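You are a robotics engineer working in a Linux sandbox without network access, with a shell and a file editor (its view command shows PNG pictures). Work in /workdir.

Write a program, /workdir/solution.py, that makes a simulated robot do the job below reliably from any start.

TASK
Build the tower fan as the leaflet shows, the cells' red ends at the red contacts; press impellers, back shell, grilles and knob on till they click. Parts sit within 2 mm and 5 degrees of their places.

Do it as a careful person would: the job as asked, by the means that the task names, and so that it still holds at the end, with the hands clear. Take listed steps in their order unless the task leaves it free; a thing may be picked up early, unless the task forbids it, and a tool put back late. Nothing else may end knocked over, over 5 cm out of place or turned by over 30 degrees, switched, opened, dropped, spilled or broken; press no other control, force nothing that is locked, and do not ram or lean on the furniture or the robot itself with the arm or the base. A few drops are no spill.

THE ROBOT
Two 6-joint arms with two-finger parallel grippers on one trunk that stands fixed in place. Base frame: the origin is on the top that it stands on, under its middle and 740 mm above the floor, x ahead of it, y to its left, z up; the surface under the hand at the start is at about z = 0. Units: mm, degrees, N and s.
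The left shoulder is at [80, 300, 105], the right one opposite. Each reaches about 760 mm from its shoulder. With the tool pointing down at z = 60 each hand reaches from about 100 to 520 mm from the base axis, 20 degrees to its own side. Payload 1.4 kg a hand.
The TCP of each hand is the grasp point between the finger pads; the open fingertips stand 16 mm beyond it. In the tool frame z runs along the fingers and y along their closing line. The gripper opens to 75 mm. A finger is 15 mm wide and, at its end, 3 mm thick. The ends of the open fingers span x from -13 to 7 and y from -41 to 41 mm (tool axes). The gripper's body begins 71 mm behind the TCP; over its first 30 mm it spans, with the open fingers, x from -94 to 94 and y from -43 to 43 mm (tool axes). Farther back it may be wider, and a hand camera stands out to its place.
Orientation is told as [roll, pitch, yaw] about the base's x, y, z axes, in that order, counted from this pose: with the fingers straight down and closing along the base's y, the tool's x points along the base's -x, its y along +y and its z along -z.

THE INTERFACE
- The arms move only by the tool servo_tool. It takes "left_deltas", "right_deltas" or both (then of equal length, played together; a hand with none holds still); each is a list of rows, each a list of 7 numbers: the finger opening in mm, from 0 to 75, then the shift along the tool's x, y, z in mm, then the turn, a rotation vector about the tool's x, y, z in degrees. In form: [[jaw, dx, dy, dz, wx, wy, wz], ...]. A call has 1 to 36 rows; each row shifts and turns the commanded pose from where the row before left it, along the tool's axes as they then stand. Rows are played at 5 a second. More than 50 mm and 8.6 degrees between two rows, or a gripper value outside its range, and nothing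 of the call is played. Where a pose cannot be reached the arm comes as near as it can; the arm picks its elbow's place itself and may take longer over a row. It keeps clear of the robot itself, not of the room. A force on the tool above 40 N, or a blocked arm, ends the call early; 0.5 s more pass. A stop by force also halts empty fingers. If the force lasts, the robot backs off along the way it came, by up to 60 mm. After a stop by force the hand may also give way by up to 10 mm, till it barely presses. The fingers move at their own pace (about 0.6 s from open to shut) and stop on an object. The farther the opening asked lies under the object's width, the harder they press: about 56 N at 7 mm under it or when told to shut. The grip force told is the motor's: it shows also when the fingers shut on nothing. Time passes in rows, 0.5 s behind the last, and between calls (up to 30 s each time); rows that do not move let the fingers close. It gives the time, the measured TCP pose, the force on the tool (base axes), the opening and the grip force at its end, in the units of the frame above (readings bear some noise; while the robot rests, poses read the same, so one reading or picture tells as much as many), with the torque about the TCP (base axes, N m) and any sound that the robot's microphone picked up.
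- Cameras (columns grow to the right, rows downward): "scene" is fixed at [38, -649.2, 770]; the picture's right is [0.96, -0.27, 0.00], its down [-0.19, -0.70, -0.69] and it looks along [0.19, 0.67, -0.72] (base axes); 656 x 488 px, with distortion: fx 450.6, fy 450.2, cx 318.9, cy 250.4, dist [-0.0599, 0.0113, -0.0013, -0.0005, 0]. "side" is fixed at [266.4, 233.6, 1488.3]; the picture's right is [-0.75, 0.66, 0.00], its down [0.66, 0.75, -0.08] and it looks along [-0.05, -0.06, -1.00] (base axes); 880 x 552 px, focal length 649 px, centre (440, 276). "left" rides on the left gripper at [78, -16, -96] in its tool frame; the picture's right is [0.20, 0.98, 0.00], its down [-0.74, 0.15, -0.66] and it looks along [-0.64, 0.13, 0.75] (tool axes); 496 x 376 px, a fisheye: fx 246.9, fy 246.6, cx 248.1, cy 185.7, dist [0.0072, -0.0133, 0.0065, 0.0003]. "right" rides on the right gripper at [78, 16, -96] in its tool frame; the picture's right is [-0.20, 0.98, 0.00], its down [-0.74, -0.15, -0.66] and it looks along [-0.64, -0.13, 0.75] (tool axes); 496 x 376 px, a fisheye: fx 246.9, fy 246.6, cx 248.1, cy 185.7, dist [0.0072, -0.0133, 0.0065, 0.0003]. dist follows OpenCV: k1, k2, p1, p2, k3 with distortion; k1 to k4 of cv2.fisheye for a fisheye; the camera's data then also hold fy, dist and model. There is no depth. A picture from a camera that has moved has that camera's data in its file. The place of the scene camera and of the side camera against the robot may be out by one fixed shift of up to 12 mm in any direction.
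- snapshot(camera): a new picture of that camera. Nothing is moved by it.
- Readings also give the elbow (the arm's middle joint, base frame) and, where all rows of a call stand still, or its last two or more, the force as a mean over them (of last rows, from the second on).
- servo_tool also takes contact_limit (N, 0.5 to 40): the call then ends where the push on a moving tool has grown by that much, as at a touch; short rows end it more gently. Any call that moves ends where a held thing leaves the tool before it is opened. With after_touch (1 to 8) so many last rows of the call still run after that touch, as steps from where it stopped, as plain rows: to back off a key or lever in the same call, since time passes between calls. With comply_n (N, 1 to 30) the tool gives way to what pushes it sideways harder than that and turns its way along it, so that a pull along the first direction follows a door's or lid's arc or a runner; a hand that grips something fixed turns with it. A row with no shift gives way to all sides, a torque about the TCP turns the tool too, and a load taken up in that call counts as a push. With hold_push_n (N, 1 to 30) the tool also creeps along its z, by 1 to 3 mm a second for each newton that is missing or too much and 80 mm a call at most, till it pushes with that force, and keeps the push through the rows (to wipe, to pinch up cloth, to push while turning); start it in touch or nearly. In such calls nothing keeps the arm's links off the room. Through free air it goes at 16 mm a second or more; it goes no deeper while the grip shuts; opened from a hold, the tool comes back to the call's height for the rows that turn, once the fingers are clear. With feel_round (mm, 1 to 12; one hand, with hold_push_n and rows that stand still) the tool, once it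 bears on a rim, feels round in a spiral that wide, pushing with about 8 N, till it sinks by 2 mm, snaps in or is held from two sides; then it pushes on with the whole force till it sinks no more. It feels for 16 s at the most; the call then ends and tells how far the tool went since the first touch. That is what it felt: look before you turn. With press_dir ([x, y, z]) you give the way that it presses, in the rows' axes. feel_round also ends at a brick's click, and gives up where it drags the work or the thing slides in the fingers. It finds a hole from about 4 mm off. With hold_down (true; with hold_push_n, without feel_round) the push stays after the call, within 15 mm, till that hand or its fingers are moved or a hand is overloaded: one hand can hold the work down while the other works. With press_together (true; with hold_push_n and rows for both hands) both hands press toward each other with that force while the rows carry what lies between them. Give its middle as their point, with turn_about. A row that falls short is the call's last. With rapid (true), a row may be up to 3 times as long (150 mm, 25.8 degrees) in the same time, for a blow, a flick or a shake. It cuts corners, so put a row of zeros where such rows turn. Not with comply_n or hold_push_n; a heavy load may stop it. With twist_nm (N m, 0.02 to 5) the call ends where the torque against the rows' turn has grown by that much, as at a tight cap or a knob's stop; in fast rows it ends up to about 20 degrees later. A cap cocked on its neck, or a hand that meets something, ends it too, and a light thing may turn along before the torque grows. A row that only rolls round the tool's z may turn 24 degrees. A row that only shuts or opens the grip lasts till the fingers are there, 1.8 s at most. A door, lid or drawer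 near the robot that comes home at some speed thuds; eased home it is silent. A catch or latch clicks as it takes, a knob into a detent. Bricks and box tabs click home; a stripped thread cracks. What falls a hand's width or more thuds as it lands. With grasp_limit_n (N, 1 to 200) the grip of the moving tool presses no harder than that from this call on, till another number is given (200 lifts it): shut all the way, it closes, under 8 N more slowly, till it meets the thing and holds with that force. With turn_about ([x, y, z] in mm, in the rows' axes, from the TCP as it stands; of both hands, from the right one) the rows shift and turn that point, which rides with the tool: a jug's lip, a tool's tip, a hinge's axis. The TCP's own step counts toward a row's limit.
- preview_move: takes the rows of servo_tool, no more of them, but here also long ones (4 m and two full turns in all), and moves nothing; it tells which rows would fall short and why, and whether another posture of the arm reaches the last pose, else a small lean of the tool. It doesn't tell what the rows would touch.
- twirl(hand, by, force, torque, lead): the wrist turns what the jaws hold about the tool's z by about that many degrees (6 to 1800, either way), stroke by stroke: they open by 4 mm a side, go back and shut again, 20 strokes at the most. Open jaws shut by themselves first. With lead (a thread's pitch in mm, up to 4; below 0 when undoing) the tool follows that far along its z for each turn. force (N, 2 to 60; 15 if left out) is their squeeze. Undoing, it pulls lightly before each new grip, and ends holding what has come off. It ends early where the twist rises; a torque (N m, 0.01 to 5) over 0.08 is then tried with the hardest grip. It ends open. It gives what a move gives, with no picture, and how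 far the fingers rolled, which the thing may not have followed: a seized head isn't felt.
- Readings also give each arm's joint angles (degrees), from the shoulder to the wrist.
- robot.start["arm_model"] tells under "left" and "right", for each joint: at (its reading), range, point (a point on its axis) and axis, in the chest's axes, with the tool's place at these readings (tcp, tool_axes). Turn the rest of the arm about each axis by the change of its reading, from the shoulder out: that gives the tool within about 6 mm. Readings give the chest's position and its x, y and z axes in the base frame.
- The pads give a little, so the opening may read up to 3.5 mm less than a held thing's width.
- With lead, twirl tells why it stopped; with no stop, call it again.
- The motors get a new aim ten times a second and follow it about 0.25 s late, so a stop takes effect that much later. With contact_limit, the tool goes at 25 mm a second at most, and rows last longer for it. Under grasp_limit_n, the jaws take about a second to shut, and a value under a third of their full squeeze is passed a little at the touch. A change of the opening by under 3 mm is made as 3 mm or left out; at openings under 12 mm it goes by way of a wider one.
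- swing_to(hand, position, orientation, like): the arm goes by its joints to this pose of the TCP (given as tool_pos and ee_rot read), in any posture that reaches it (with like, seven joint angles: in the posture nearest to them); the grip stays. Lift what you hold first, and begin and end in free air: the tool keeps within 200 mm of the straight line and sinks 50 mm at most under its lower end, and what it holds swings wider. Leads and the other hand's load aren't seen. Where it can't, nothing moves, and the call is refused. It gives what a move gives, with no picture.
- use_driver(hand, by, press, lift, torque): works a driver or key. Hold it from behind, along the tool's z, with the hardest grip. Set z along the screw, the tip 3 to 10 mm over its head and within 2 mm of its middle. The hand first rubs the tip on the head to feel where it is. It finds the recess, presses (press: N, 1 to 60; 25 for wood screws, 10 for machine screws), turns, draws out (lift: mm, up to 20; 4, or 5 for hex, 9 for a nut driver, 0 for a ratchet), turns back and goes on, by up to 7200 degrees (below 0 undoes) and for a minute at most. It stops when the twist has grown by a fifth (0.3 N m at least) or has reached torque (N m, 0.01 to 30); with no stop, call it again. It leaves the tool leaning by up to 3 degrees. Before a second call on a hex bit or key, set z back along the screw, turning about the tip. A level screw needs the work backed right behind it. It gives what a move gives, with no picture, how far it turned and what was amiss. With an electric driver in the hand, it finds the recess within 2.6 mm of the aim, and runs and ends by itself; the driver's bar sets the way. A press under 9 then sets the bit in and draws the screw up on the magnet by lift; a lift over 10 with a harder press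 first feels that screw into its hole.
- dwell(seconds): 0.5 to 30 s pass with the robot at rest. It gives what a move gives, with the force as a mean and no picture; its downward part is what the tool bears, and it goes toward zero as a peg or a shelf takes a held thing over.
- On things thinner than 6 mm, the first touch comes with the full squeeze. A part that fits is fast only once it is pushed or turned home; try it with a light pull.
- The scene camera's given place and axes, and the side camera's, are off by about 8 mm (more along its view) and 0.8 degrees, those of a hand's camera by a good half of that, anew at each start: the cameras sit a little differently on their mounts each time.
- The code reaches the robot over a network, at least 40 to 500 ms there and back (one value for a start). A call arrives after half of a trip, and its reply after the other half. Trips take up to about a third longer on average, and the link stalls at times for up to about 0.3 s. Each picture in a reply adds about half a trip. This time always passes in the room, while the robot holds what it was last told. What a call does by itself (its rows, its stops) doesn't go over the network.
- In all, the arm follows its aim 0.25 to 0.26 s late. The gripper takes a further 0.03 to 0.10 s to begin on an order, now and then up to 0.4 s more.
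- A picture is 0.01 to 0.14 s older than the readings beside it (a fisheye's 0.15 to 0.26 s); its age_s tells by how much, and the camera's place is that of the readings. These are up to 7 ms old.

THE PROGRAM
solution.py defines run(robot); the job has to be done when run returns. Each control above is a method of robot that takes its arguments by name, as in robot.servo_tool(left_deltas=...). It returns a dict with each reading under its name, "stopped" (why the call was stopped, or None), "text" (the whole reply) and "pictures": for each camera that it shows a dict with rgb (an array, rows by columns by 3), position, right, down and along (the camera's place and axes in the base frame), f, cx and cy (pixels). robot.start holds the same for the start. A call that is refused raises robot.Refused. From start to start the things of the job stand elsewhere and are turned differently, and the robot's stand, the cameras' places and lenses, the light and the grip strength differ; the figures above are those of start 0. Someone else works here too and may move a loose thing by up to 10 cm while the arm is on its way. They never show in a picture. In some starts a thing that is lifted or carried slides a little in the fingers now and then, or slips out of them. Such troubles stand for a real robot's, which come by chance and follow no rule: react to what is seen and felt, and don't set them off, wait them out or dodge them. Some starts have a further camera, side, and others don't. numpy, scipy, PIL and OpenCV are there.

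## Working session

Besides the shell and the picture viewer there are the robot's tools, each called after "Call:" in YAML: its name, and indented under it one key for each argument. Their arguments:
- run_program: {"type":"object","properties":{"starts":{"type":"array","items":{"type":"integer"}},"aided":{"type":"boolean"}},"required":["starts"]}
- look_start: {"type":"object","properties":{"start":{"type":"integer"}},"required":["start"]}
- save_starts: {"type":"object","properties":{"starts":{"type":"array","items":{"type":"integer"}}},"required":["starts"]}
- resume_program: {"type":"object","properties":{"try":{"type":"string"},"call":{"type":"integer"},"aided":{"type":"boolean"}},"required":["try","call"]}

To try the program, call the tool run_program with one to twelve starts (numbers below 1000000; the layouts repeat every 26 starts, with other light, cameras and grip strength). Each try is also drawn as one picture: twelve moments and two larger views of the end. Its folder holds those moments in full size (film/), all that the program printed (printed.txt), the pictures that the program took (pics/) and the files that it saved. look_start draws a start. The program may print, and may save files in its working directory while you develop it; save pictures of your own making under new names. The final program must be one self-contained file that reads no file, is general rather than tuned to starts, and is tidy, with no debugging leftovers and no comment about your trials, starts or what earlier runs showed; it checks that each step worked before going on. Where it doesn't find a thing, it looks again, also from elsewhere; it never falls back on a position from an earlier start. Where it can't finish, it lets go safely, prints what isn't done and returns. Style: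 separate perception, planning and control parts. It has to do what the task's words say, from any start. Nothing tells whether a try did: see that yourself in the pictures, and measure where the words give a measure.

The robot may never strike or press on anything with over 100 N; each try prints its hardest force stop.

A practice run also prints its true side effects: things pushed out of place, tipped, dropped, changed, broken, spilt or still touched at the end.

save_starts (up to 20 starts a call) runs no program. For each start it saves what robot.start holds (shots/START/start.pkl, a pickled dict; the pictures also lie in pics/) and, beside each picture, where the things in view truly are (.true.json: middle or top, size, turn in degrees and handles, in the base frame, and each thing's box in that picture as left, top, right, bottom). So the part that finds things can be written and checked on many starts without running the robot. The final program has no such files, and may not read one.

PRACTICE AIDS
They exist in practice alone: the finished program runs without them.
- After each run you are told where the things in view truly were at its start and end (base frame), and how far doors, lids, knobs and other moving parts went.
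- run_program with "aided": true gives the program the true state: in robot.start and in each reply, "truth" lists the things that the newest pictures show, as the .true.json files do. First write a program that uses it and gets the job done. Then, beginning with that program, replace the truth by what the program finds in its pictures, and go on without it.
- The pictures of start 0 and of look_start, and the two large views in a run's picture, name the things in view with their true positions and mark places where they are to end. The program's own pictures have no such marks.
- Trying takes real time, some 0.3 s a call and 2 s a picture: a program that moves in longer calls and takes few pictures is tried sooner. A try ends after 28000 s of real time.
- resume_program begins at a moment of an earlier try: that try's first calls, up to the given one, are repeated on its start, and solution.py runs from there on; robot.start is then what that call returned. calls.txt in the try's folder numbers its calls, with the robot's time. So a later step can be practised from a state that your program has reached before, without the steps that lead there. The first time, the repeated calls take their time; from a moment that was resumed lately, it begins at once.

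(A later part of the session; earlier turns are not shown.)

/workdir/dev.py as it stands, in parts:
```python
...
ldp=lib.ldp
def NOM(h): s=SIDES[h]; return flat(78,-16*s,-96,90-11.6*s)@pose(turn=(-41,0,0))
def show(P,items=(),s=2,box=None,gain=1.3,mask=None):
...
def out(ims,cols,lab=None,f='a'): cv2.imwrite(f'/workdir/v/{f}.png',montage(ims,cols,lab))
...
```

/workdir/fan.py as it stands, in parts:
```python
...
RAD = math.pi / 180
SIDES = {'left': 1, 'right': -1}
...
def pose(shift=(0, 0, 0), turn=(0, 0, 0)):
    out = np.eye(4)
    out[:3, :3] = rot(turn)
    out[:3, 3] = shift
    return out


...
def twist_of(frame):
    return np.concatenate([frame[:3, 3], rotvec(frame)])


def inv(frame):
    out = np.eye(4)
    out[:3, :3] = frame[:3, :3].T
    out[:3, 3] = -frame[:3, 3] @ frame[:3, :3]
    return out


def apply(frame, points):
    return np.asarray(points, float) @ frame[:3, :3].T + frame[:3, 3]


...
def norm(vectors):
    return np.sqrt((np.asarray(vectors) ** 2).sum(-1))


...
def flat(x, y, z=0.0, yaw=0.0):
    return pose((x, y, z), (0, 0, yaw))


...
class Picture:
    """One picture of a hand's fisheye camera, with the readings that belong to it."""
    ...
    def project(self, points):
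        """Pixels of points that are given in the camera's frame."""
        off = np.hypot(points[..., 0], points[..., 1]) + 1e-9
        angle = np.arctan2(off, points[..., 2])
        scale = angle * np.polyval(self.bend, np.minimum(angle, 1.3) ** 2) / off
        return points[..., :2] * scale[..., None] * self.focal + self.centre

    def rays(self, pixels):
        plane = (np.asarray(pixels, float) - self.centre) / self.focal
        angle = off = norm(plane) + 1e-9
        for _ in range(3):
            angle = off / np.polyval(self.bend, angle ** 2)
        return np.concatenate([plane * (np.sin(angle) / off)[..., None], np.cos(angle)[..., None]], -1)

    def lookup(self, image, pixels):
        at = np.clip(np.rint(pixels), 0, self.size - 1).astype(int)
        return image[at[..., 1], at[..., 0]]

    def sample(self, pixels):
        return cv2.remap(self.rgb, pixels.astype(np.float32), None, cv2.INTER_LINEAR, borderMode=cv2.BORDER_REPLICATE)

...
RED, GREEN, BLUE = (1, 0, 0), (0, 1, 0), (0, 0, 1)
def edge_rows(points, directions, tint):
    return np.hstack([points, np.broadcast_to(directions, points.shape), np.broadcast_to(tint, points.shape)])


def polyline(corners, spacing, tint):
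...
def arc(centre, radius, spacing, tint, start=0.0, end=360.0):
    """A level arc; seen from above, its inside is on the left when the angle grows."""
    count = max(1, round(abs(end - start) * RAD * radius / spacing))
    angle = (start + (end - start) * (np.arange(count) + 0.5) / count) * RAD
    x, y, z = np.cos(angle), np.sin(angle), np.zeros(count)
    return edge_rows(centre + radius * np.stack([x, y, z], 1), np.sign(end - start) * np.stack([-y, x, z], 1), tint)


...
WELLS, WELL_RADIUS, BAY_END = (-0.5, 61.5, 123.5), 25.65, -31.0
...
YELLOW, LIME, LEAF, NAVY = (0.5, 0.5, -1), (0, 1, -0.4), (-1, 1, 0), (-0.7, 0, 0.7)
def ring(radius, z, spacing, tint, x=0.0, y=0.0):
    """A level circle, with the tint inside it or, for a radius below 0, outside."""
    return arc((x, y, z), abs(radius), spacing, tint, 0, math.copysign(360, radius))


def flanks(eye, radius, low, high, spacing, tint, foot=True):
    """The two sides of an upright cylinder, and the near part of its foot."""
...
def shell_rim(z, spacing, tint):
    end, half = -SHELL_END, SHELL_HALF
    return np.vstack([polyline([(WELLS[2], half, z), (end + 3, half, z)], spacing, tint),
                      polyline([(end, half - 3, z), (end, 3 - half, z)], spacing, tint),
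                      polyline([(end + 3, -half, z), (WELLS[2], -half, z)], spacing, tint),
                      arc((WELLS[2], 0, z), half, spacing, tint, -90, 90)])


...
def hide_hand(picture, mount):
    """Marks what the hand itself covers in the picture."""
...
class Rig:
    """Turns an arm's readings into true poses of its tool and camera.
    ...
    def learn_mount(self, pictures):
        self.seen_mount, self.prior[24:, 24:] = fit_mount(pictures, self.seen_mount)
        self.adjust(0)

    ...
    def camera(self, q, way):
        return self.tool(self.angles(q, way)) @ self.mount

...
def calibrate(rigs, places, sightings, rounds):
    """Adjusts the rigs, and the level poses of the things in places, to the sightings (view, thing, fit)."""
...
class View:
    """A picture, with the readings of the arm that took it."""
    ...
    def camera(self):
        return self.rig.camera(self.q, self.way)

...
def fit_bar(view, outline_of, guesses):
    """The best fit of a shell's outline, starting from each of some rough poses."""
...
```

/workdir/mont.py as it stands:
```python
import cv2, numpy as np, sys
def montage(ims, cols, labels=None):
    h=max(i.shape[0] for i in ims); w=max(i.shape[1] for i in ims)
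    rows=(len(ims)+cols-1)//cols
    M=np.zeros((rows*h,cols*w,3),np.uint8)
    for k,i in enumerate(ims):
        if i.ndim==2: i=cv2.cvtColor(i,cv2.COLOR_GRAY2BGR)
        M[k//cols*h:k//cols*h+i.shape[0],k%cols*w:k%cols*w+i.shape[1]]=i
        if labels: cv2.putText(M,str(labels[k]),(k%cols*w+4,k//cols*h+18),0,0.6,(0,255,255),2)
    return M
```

View /workdir/v/a.png

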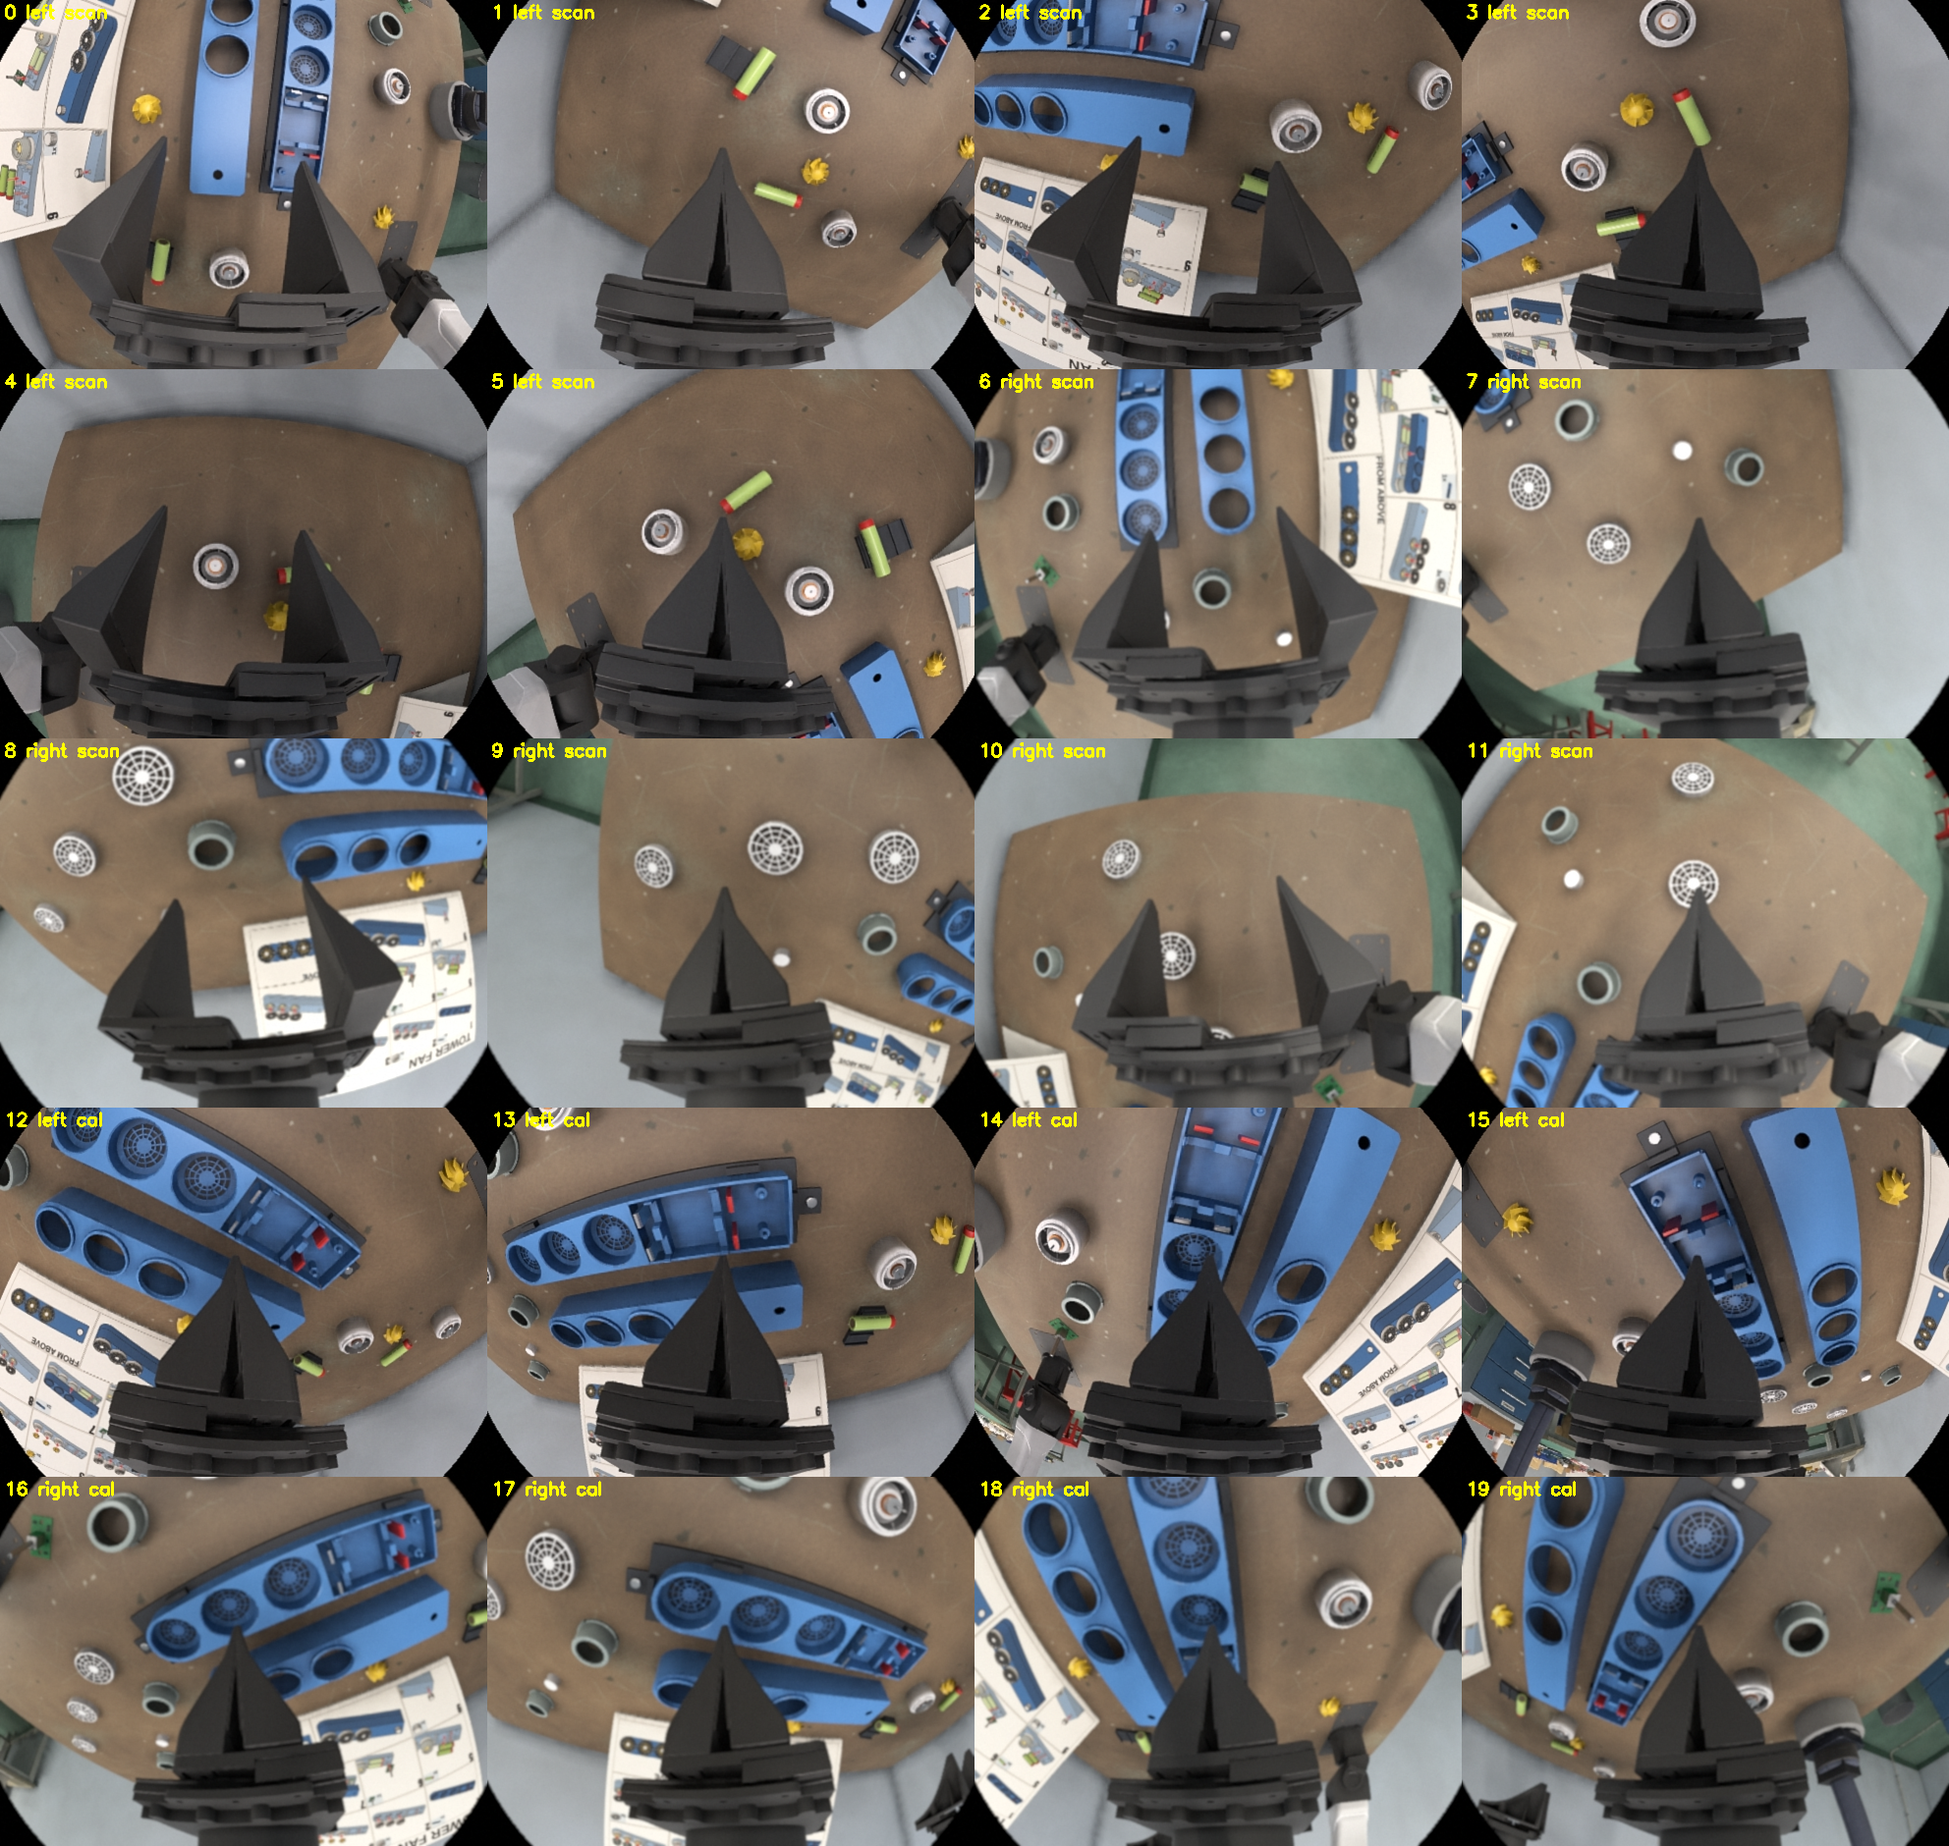

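```bash
cd /workdir; export OMP_NUM_THREADS=1; cat >> dev.py <<'E'
def load(k,run='010',fresh=True):
    D=ldp(f'runs/{run}_start{k}/log.pkl'); rigs={h:Rig(SIDES[h]) for h in SIDES} if fresh else D['rigs']; V=[]
    for l in D['log']:
        v=View(Picture(l['pic'],l['jaw']),rigs[l['h']],l['q'],l['way']); v.tag=l['tag']; v.truth=l.get('truth'); v.h=l['h']; v.t=l['t']; V.append(v)
    for h,r in rigs.items():
        if fresh: r.learn_mount([v.picture for v in V if v.h==h][:5])
    for v in V: hide_hand(v.picture,v.rig.mount)
    return rigs,V,D
E
cat > t.py <<'E'
from dev import *
ims=[]
for k in (4,13):
    rigs,V,D=load(k); sh=D['places']['shell']
    for i,v in enumerate(V[:20]):
        f=fit_bar(v,front_outline,[sh@flat(x,y) for x,y in itertools.product((0,-25,25),(0,-20,20))])
        if f.shown>.1: print(k,i,v.h,round(f.support,2),round(f.shown,2),twist_of(inv(sh)@v.camera@f.seen_at))
        if k==4 and i in(16,19) or k==13 and i in (12,14): ims.append(show(v.picture,[(f.seen_at,front_outline)],2,(60,0,436,250)))
out(ims,2)
E
python3 t.py
```

```text
4 0 left 0.96 0.72 [-10.75  15.43  -3.39   2.19   0.01   0.5 ]
4 1 left 1.0 0.2 [-18.78   7.38  -6.94   1.67   0.07   0.58]
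4 2 left 0.97 0.44 [-9.22 13.14  0.56  1.83 -0.03  0.09]
4 3 left 1.0 0.16 [-12.63  -0.75  -0.09  -0.12  -0.45  -0.27]
4 6 right 0.84 0.72 [-9.1   9.08  6.19 -5.91  0.7   0.3 ]
4 8 right 0.86 0.57 [-3.84 14.66  1.62 -4.76  0.04  0.26]
4 9 right 0.81 0.21 [-20.4   20.8    4.    -1.54   1.19   0.33]
4 12 left 0.92 0.9 [-6.17 13.93  2.47  1.06 -0.86 -0.1 ]
4 13 left 0.96 1.0 [-4.84 13.89  3.58  0.94 -0.98  0.08]
4 14 left 0.95 0.52 [-1.57 14.58  3.18  0.44 -1.26 -0.04]
4 15 left 0.95 0.68 [-1.1  11.93  4.59 -0.36 -1.08  0.  ]
4 16 right 0.77 0.97 [ 7.92 16.11 -1.25 -4.06 -1.64  0.16]
4 17 right 0.63 0.99 [ 5.8  18.43 -2.27 -4.4  -1.4   0.21]
4 18 right 0.84 0.6 [12.29 17.43 -1.33 -2.25 -2.63  0.08]
4 19 right 0.7 1.0 [12.28 20.47 -6.69 -4.11 -2.75 -0.04]
13 0 left 0.88 0.83 [20.55  3.18  5.52  0.47 -1.63 -1.16]
13 1 left 0.92 0.43 [16.36 14.39  2.1   1.33 -1.18 -1.03]
13 2 left 0.99 0.75 [24.17  5.48  4.5   1.55 -2.91 -1.14]
13 3 left 0.92 0.49 [16.85 11.48  2.09  1.66 -0.98 -0.97]
13 6 right 0.99 0.52 [ 21.37  -4.27 -16.8   -4.61  -3.37  -5.05]
13 8 right 1.0 0.48 [ 23.84   6.82 -15.79  -3.01  -2.8   -5.35]
13 12 left 0.86 0.74 [20.73  1.6   3.94  2.04 -2.42 -0.93]
13 13 left 0.93 0.92 [20.5   4.79  6.54  1.24 -2.73 -0.9 ]
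13 14 left 0.94 0.68 [22.86 -4.66  3.54 -0.49 -3.12 -0.99]
13 15 left 0.93 0.42 [21.45 -1.2   6.63 -0.49 -2.83 -0.9 ]
13 16 right 0.93 1.0 [32.89  7.55 -5.   -0.94 -3.93 -5.13]
13 17 right 0.85 1.0 [31.39  8.31 -6.04 -0.95 -3.55 -5.04]
13 18 right 0.88 0.62 [34.55  7.21 -2.   -0.67 -4.17 -5.34]
13 19 right 0.57 0.99 [-26.85  16.75 -10.48  -1.2   -3.95  -5.18]
```

View /workdir/v/a.png

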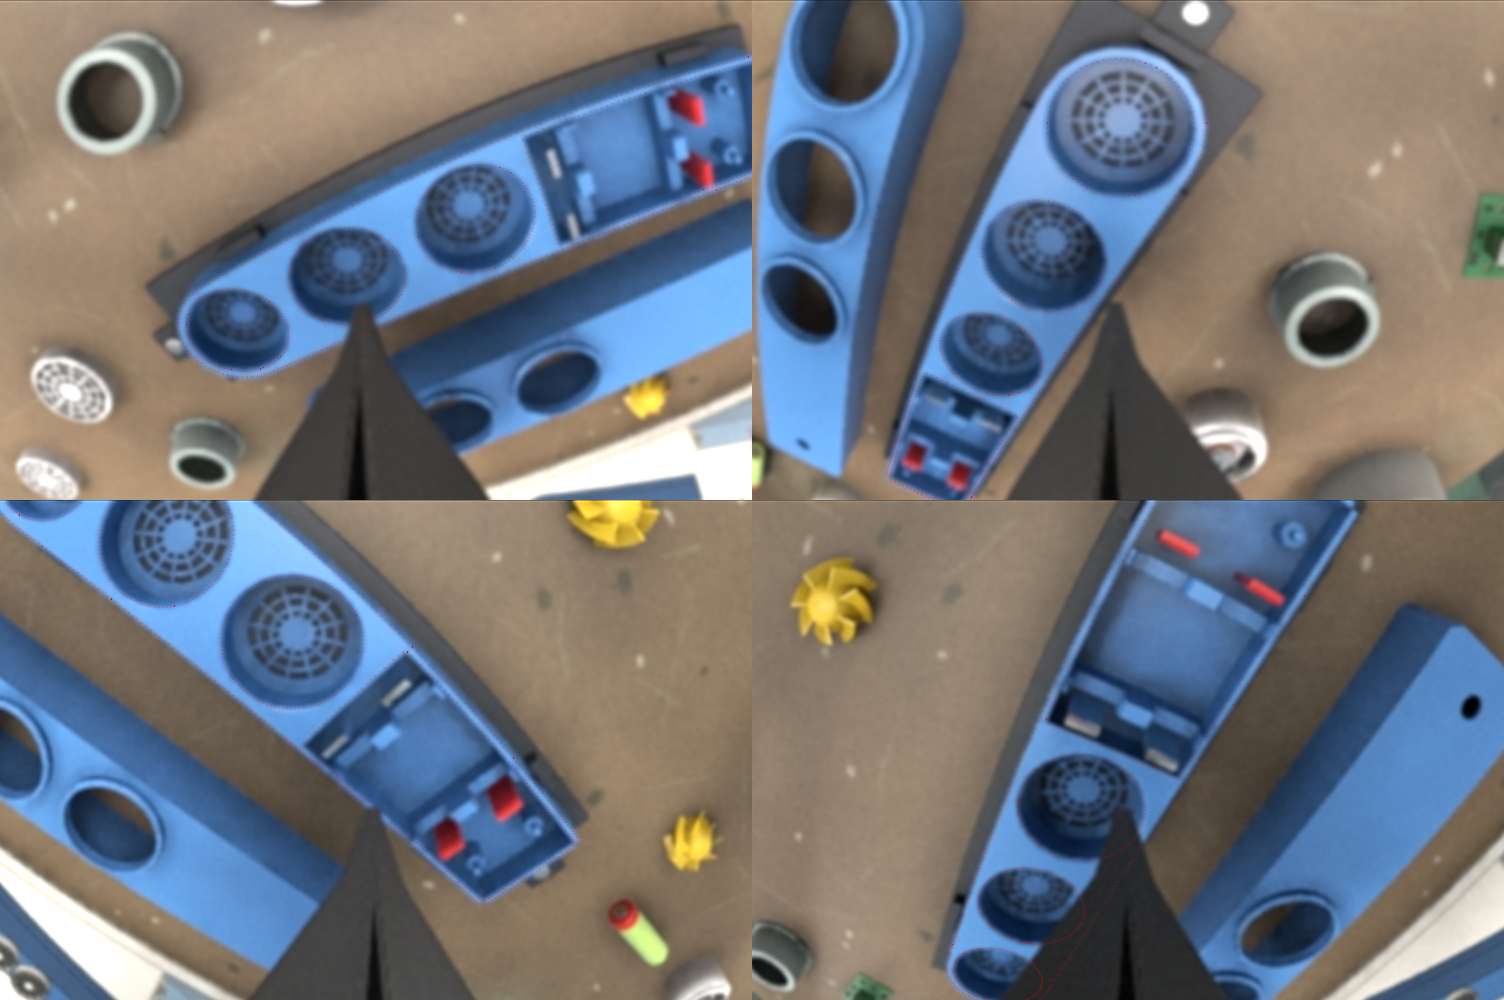

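```bash
cd /workdir; export OMP_NUM_THREADS=1; cat > t.py <<'E'
from dev import *
rigs,V,D=load(0)
ims=[];lab=[]
for kind in ('motor','impeller','duct','cell'):
    W=[v for v in V if v.tag.startswith(kind)]
    for v in (W[2],W[3],W[5]):
        c=(240,135) if 'hover' in v.tag else (240,150)
        ims.append(show(v.picture,[],2.5,(c[0]-85,c[1]-75,c[0]+85,c[1]+75))); lab.append(v.tag)
out(ims,3,lab)
E
python3 t.py
```

```text
(no output)
```

View /workdir/v/a.png

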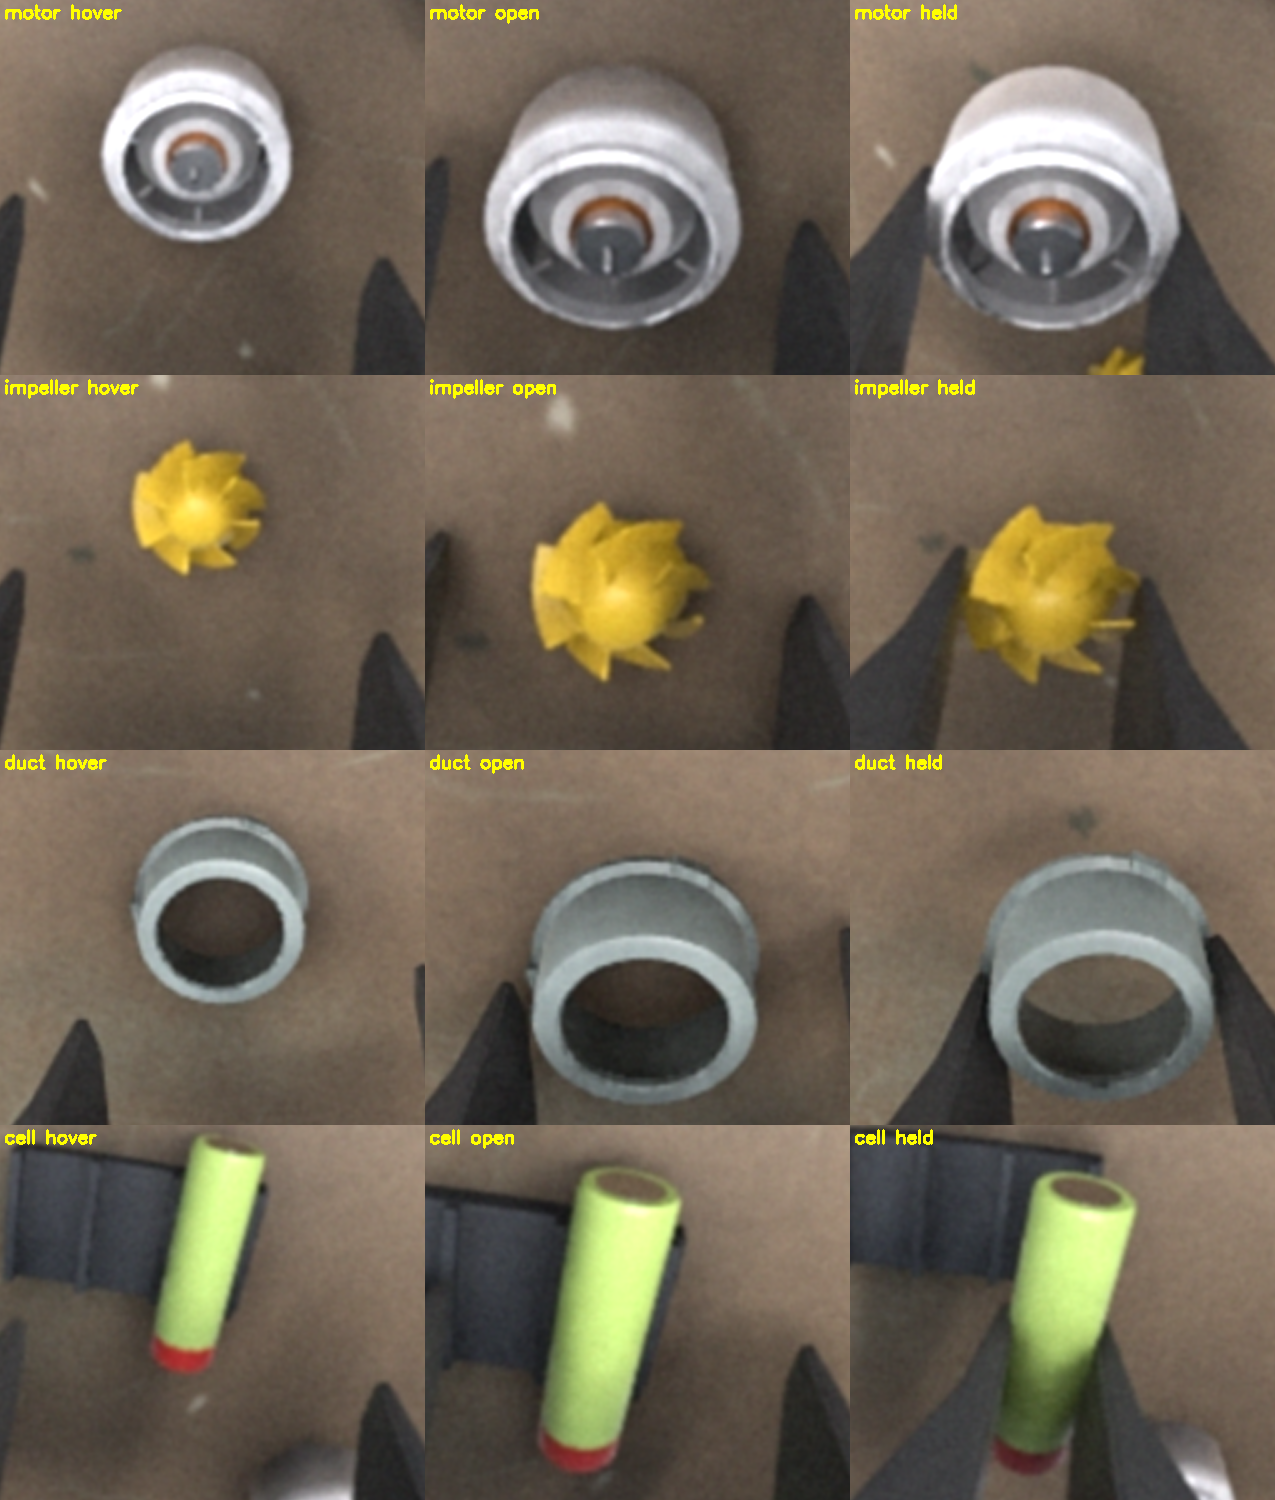

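```bash
cd /workdir; export OMP_NUM_THREADS=1; cat > t.py <<'E'
from dev import *
rigs,V,D=load(0)
ims=[];lab=[]
for kind in ('board','grille','knob','back'):
    W=[v for v in V if v.tag.startswith(kind)]
    for v in (W[2],W[3],W[5]):
        c=(255,135) if 'hover' in v.tag else (255,150)
        ims.append(show(v.picture,[],2.5,(c[0]-85,c[1]-75,c[0]+85,c[1]+75),gain=1) if kind!='back' else show(v.picture,[],1.25,(70,0,410,300),gain=1)); lab.append(v.tag)
out(ims,3,lab)
E
python3 t.py
```

```text
(no output)
```

View /workdir/v/a.png

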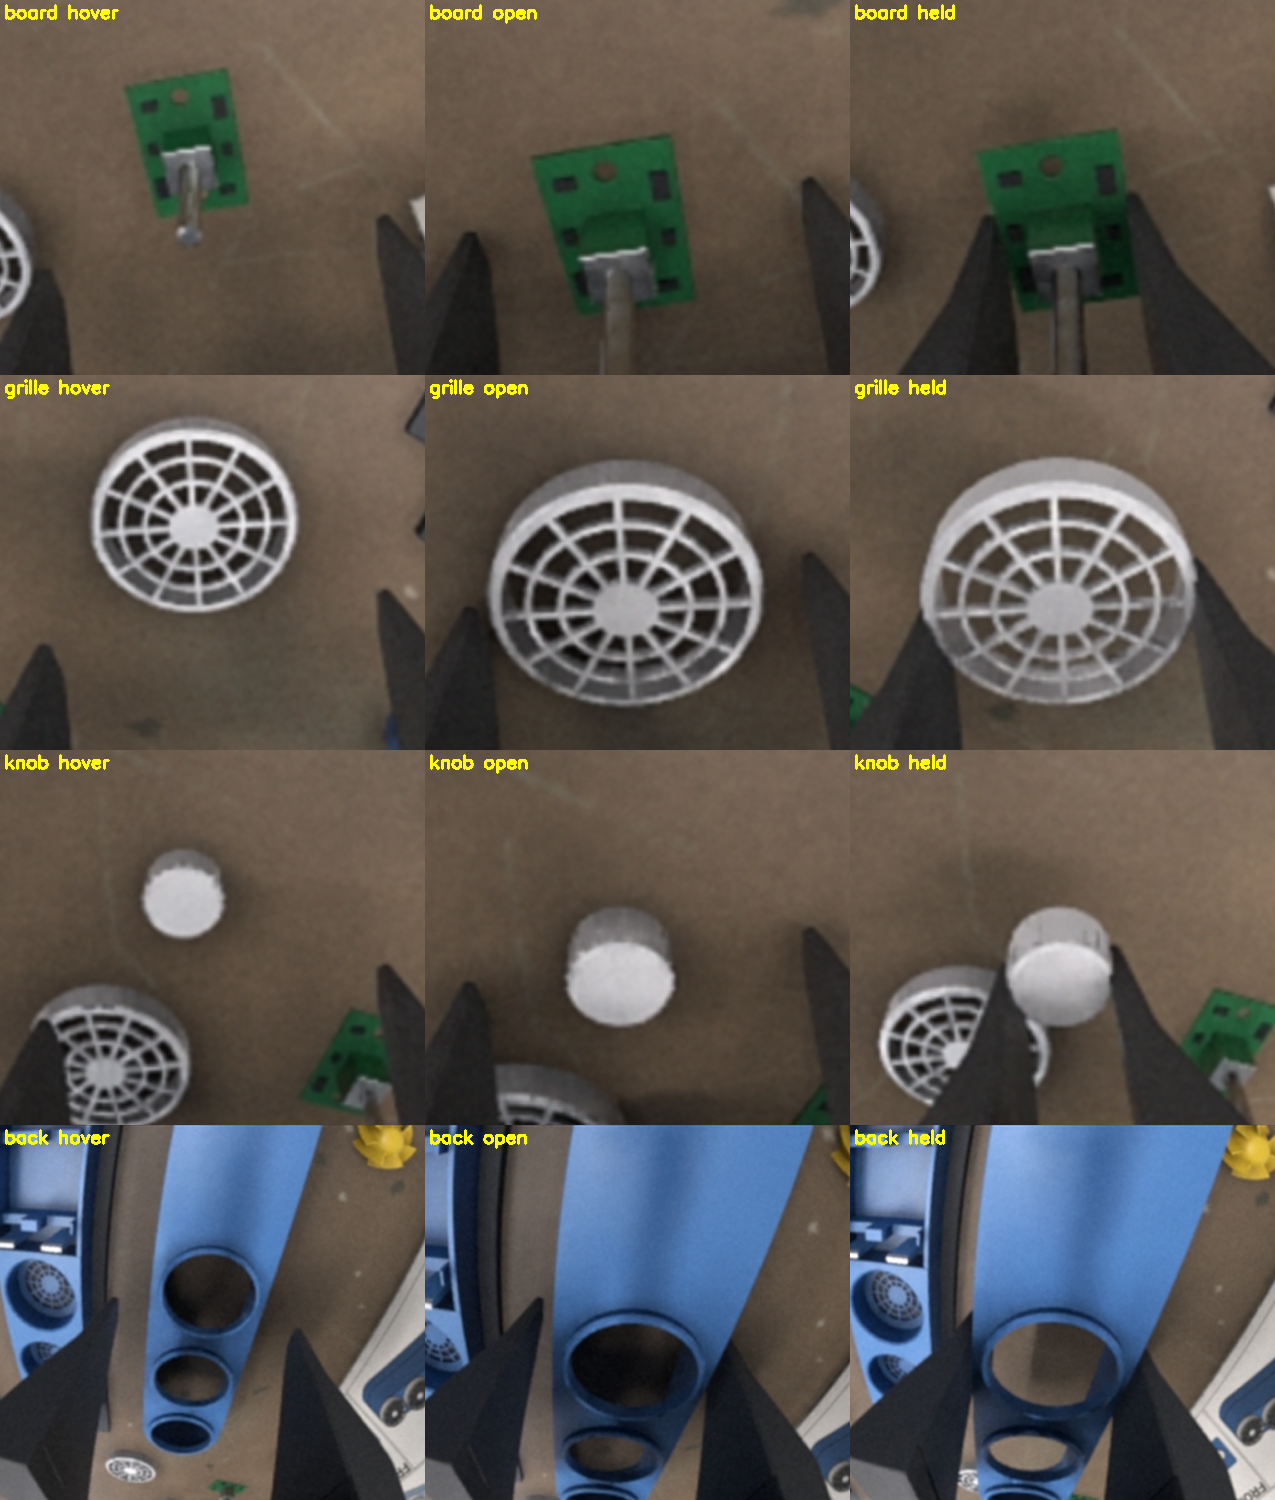

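```bash
cd /workdir; export OMP_NUM_THREADS=1; cat > shp.py <<'E'
# dev: parametric outlines, for refining dimensions
from dev import *
def behind(points, eye, tubes, slack=0.4):
    ray = eye - points
    nearest = -(points[:, :2] * ray[:, :2]).sum(1) / ((ray[:, :2] ** 2).sum(1) + 1e-9)
    hidden = np.zeros(len(points), bool)
    for inner, outer, low, high in tubes:
        first, last = np.sort(np.clip((np.array([[low], [high]]) - points[:, 2]) / (ray[:, 2] + 1e-9), 0, 1), 0)
        radii = [norm(points[:, :2] + part[:, None] * ray[:, :2]) for part in (first, last, np.clip(nearest, first, last))]
        hidden |= (last > first + 1e-3) & (radii[2] < outer - slack) & (np.maximum(*radii[:2]) > inner + slack)
    return hidden
def visible(rows,eye,tubes):
    rows=np.vstack(rows); return rows[~behind(rows[:,:3],eye,tubes)]
def silhouette(eye, patches, spacing, tint):
    """The outer edge of a body made of flat patches, as the eye sees it."""
    ahead = (patches.mean((0, 1)) - eye); away = norm(ahead); ahead /= away
    right = np.cross(ahead, (0.01, 0, 1)); right /= norm(right)
    axes = np.array([right, np.cross(ahead, right), ahead])
    seen = (patches - eye) @ axes.T
    scale = 5 * away
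    pixels = seen[..., :2] / seen[..., 2:] * scale + 150
    depth = np.zeros((300, 300), np.float32)
    for corners, far in zip(np.rint(pixels * 16).astype(np.int32), seen[..., 2].mean(1)):
        cv2.fillConvexPoly(depth, corners, float(far), shift=4)
    edge = max(cv2.findContours((depth > 0).astype(np.uint8), cv2.RETR_EXTERNAL, cv2.CHAIN_APPROX_NONE)[0], key=len)[:, 0]
    before, after = np.roll(edge, 4, 0) - edge, np.roll(edge, -4, 0) - edge
    keep = (before * after).sum(1) < -0.8 * norm(before) * norm(after)
    keep &= np.arange(len(edge)) % max(1, round(3 * spacing)) == 0
    points = np.hstack([(edge - 150) / scale, np.ones((len(edge), 1))]) * depth[edge[:, 1], edge[:, 0], None]
    along = (after - before) / (norm(after - before)[:, None] + 1e-9)
    return edge_rows(points @ axes + eye, along @ axes[:2], tint)[keep]
ORANGE=(0.7,0,-0.7); PALE=(0,0.3,0.7); MINT=(-0.4,0.7,0.5); CRIMSON=(0.7,-0.7,0)
DIM={
'motor':dict(sh=30.,lo=21.8,li=19.5,lz=34.,cr=7.,cz=30.,wr=12.,wz=22.),
'duct':dict(ro=24.,ri=19.,sr=25.5,sz=4.),
'grille':dict(ri=26.5,hub=7.5,ro=29.3),
'knob':dict(r=10.8),
'impeller':dict(hub=9.,hz=9.,dome=5.5,z0=.5,z1=10.,tw=40.,tw0=0.,th=1.),
'cell':dict(red=26.5,ch=1.,r=8.5),
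'board':dict(t=1.6,hy=17.,hr=2.5),
'back':dict(top=36.5,ci=24.2,co=26.8,hole=4.,hx=-131.5,cz=42.5),
}
def motor(eye,sp,d=DIM['motor']):
    tubes=[(d['li'],25,0,d['sh']),(d['li'],d['lo'],d['sh'],d['lz'])]
    hd=math.atan2(eye[1],eye[0])/RAD
    rows=[ring(-d['li'],d['lz'],sp,PALE),flanks(eye,25,0,d['sh'],sp,PALE),arc((0,0,d['sh']),25,sp,PALE,hd+75,hd+140),arc((0,0,d['sh']),25,sp,PALE,hd-140,hd-75)]
    return visible(rows,eye,tubes)
def duct(eye,sp,d=DIM['duct']):
    tubes=[(d['ri'],d['ro'],0,26)]
    hd=math.atan2(eye[1],eye[0])/RAD
    return visible([ring(-d['ri'],26,sp,MINT),ring(d['ro'],26,sp,MINT),arc((0,0,d['sz']),d['sr'],sp*1.5,MINT,hd-90,hd+90)],eye,tubes)
def grille(eye,sp,d=DIM['grille']):
    return np.vstack([ring(d['ro'],12,sp,PALE),ring(-d['ri'],12,sp*1.5,PALE),flanks(eye,d['ro'],0,12,sp*1.5,PALE)])
def knob(eye,sp,d=DIM['knob']):
    return np.vstack([ring(d['r'],15,sp/1.5,PALE),flanks(eye,d['r'],0,15,sp/1.5,PALE)])
def impeller_patches(d):
    def at(r,a,z): return np.stack(np.broadcast_arrays(r*np.cos(a*RAD),r*np.sin(a*RAD),z),-1)
    def quads(g): return np.stack([g[:-1,:-1],g[:-1,1:],g[1:,1:],g[1:,:-1]],2).reshape(-1,4,3)
    u=np.linspace(0,1,4); lift=np.linspace(0,90,4)*RAD
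    P=[quads(at(d['hub']*np.r_[1,np.cos(lift)][:,None],np.arange(0,361,22.5),np.r_[0,d['hz']+d['dome']*np.sin(lift)][:,None]))]
    r=np.array([d['hub']-1,13.5,18.5])[:,None]
    for k in range(7):
        for s in (-.5,.5):
            P.append(quads(at(r,k*360/7+(u-.5)*(d['tw']+d['tw0']*(18.5-r)/10)+s*d['th']/r/RAD,d['z0']+(d['z1']-d['z0'])*u)))
    return np.vstack(P)
def impeller(eye,sp,d=DIM['impeller']):
    return silhouette(eye,impeller_patches(d),sp,YELLOW)
LYING=pose((0,0,8.5),(0,90,0))
def turned(frame,rows): return np.hstack([apply(frame,rows[:,:3]),rows[:,3:6]@frame[:3,:3].T,rows[:,6:]])
def cell(eye,sp,d=DIM['cell']):
    e=apply(inv(LYING),eye); hd=math.atan2(e[1],e[0])/RAD; r=d['r']; L=32.5-d['ch']
    def end(z,tint,out):
        facing=(e[2]-z)*out>0
        a=(hd+110,hd+250) if facing else (hd-70,hd+70)
        return arc((0,0,z),r,sp/1.5,tint,*(a if out*(1 if facing else -1)*(out if 0 else 1)>0 else a)) if (out>0)==facing else arc((0,0,z),r,sp/1.5,tint,*a)
    def cap(z,tint,out):
        facing=(e[2]-z)*out>0; mid=hd+180*facing
        return arc((0,0,z),r,sp/1.5,np.multiply(tint,1),mid-65,mid+65) if e[2]>z else arc((0,0,z),r,sp/1.5,tint,mid+65,mid-65)
    band=arc((0,0,d['red']),r,sp/1.5,np.subtract(CRIMSON,0),hd-65,hd+65)
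    return turned(LYING,np.vstack([flanks(e,r,-L+1,d['red']-1,sp,LIME,False),cap(-L,LIME,-1),cap(L,CRIMSON,1),band]))
def board(eye,sp,d=DIM['board']):
    z=d['t']
    rows=[polyline([(-15,-23,z),(15,-23,z),(15,23,z),(-15,23,z),(-15,-23,z)],sp,LEAF)]+[ring(-d['hr'],z,sp/1.5,LEAF,0,s*d['hy']) for s in(-1,1)]
    return visible(rows,eye,[(-1,9,z,14),(-1,4.5,z,51)])
def back(eye,sp,d=DIM['back']):
    foot = shell_rim(0, sp * 1.5, NAVY)
    facing = ((eye - foot[:, :3]) * foot[:, [4, 3, 5]] * (1, -1, 0)).sum(1) > 0.1 * norm(eye - foot[:, :3])
    rows=np.vstack([shell_rim(d['top'], sp * 1.5, BLUE), foot[facing], ring(-d['hole'], d['top'], sp / 2, BLUE, d['hx'])]+[ring(-d['ci'], d['cz'], sp, BLUE, x) for x in WELLS])
    for x in WELLS: rows=rows[~behind(rows[:,:3]-(x,0,0),eye-(x,0,0),[(d['ci'],d['co']+1,d['top'],d['cz'])])]
    return rows
OUT=dict(motor=motor,duct=duct,grille=grille,knob=knob,impeller=impeller,cell=cell,board=board,back=back)
def seek(picture,outline_of,seen_at,reach,hidden=None):
    """Shifts the pose across the view to where its outline best lies on edges. Gives (score, pose)."""
    hidden = picture.hidden if hidden is None else hidden
    eye=inv(seen_at)[:3,3]; O=outline_of(eye,max(1.5,norm(eye)/70))
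    if len(O)<5: return -1,seen_at
    P=apply(seen_at,O[:,:3]); px=picture.project(P); al=picture.project(P+.01*O[:,3:6]@seen_at[:3,:3].T)-px
    n=al[:,::-1]*(1,-1)/(norm(al)[:,None]+1e-9)
    g=np.arange(-reach,reach+.1,2); sh=np.stack(np.meshgrid(g,g),-1).reshape(-1,1,2)
    ch=((picture.sample(px+sh+2*n)-picture.sample(px+sh-2*n))*O[:,6:]).sum(2)
    sc=(np.clip(ch/20,-.5,1)*(picture.lookup(hidden,px+sh)==0)).mean(1)
    b=sc.argmax(); c=P.mean(0); r0=c/norm(c); r1=picture.rays(picture.project(c)+sh[b,0])
    out=seen_at.copy(); out[:3,3]+=(r1-r0)*norm(c)
    return sc[b],out
def recal(k,run='010'):
    rigs,V,D=load(k,run); places={'shell':D['places']['shell']}
    S=[]
    for v in V[:20]:
        f=fit_bar(v,front_outline,[places['shell']@flat(x,y) for x,y in itertools.product((0,-25,25),(0,-20,20))])
        if f.shown>.2 and f.support>.62: S.append((v,'shell',f))
    calibrate(rigs.values(),places,S,6)
    S=[]
    for v in V:
        f=fit_bar(v,front_outline,[places['shell']])
        if f.shown>.3 and f.support>.6: S.append((v,'shell',f))
    calibrate(rigs.values(),places,S,5)
    return rigs,V,places,S
E
cat > t.py <<'E'
from shp import *
R={}
for k in (0,4,13,17):
    rigs,V,places,S=recal(k)
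    E=np.array([twist_of(inv(places['shell'])@v.camera@f.seen_at) for v,_,f in S]); print(k,len(S),np.median(abs(E),0),twist_of(places['shell']))
    for h,r in rigs.items(): print('  ',h,r.values[:6],r.values[12:18],r.values[18:24],twist_of(inv(NOM(h))@r.mount))
    R[k]=(rigs,V,places,S)
pickle.dump(R,open('r10.pkl','wb'))
E
time python3 t.py
```

```text
0 29 [0.23 0.25 0.37 0.33 0.14 0.08] [279.07 105.92  25.     0.     0.   -90.7 ]
   left [ 0.2   0.85 -0.33  0.03 -2.17  1.28] [-0.12  2.78 -4.17  0.06 -0.93 -0.  ] [ 1.04  0.26 -3.09 -0.2   0.   -0.01] [ 5.34  1.3   9.31 -0.05  0.75 -0.09]
   right [-1.08  1.25 -0.56  2.13 -1.06 -0.59] [ 0.17 -2.76  0.93 -0.39 -0.93 -0.01] [ 1.33  0.25 -0.03  0.16 -0.07 -0.  ] [-4.44 -0.67 -1.05 -0.03  0.26 -0.29]
4 33 [0.36 0.31 0.36 0.12 0.16 0.09] [286.91  14.62  25.     0.     0.   -87.84]
   left [-2.21  0.6   0.3   0.83 -0.64  2.22] [ 0.8  -0.57 -3.02  0.21 -0.85  0.01] [ 0.96  0.29 -2.31 -0.09  0.02 -0.01] [ 4.76  1.65  4.51 -0.    0.45 -0.38]
   right [ 2.2  -0.04  0.61 -4.86  0.52 -2.17] [ 0.42  0.45  1.87 -0.66 -0.55  0.01] [ 0.81  0.22 -2.3   0.11 -0.16 -0.01] [ 1.47  1.83 -4.92 -0.28  0.43  0.31]
13 25 [0.22 0.34 0.31 0.2  0.19 0.09] [281.58 121.43  25.     0.     0.   -87.14]
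   left [-2.34  0.5   0.23  1.79  0.99 -1.74] [ 0.04  0.38 -5.92  0.59 -0.98  0.01] [ 0.51  0.42 -3.71 -0.2   0.18 -0.  ] [ 1.7  -0.3  11.27  0.35  0.26  0.25]
   right [ 1.68  0.71 -1.61 -3.17 -2.7  -3.03] [-0.3  -0.42  0.56 -0.38 -0.55  0.01] [ 0.5   0.38  1.09  0.12  0.07 -0.01] [-2.06 -0.57 -1.3   0.33  0.13  0.23]
17 28 [0.32 0.4  0.39 0.22 0.16 0.09] [289.9    8.38  25.     0.     0.   -90.63]
   left [ 0.59  0.86 -0.11 -2.8   1.06  0.83] [ 0.03  0.27 -2.19 -0.26 -0.97 -0.  ] [ 1.17  0.05 -2.82 -0.08 -0.09 -0.  ] [-3.29  2.97  1.73 -0.29 -0.32 -0.44]
   right [-1.15  0.57  0.17 -1.75 -1.58  0.69] [-0.04 -0.63  0.29 -0.19 -0.68 -0.01] [ 0.78  0.28 -1.79  0.09 -0.05 -0.  ] [-1.85  0.6  -3.01 -0.02  0.43  0.4 ]
real	0m35.046s
user	0m30.511s
sys	0m3.840s
```

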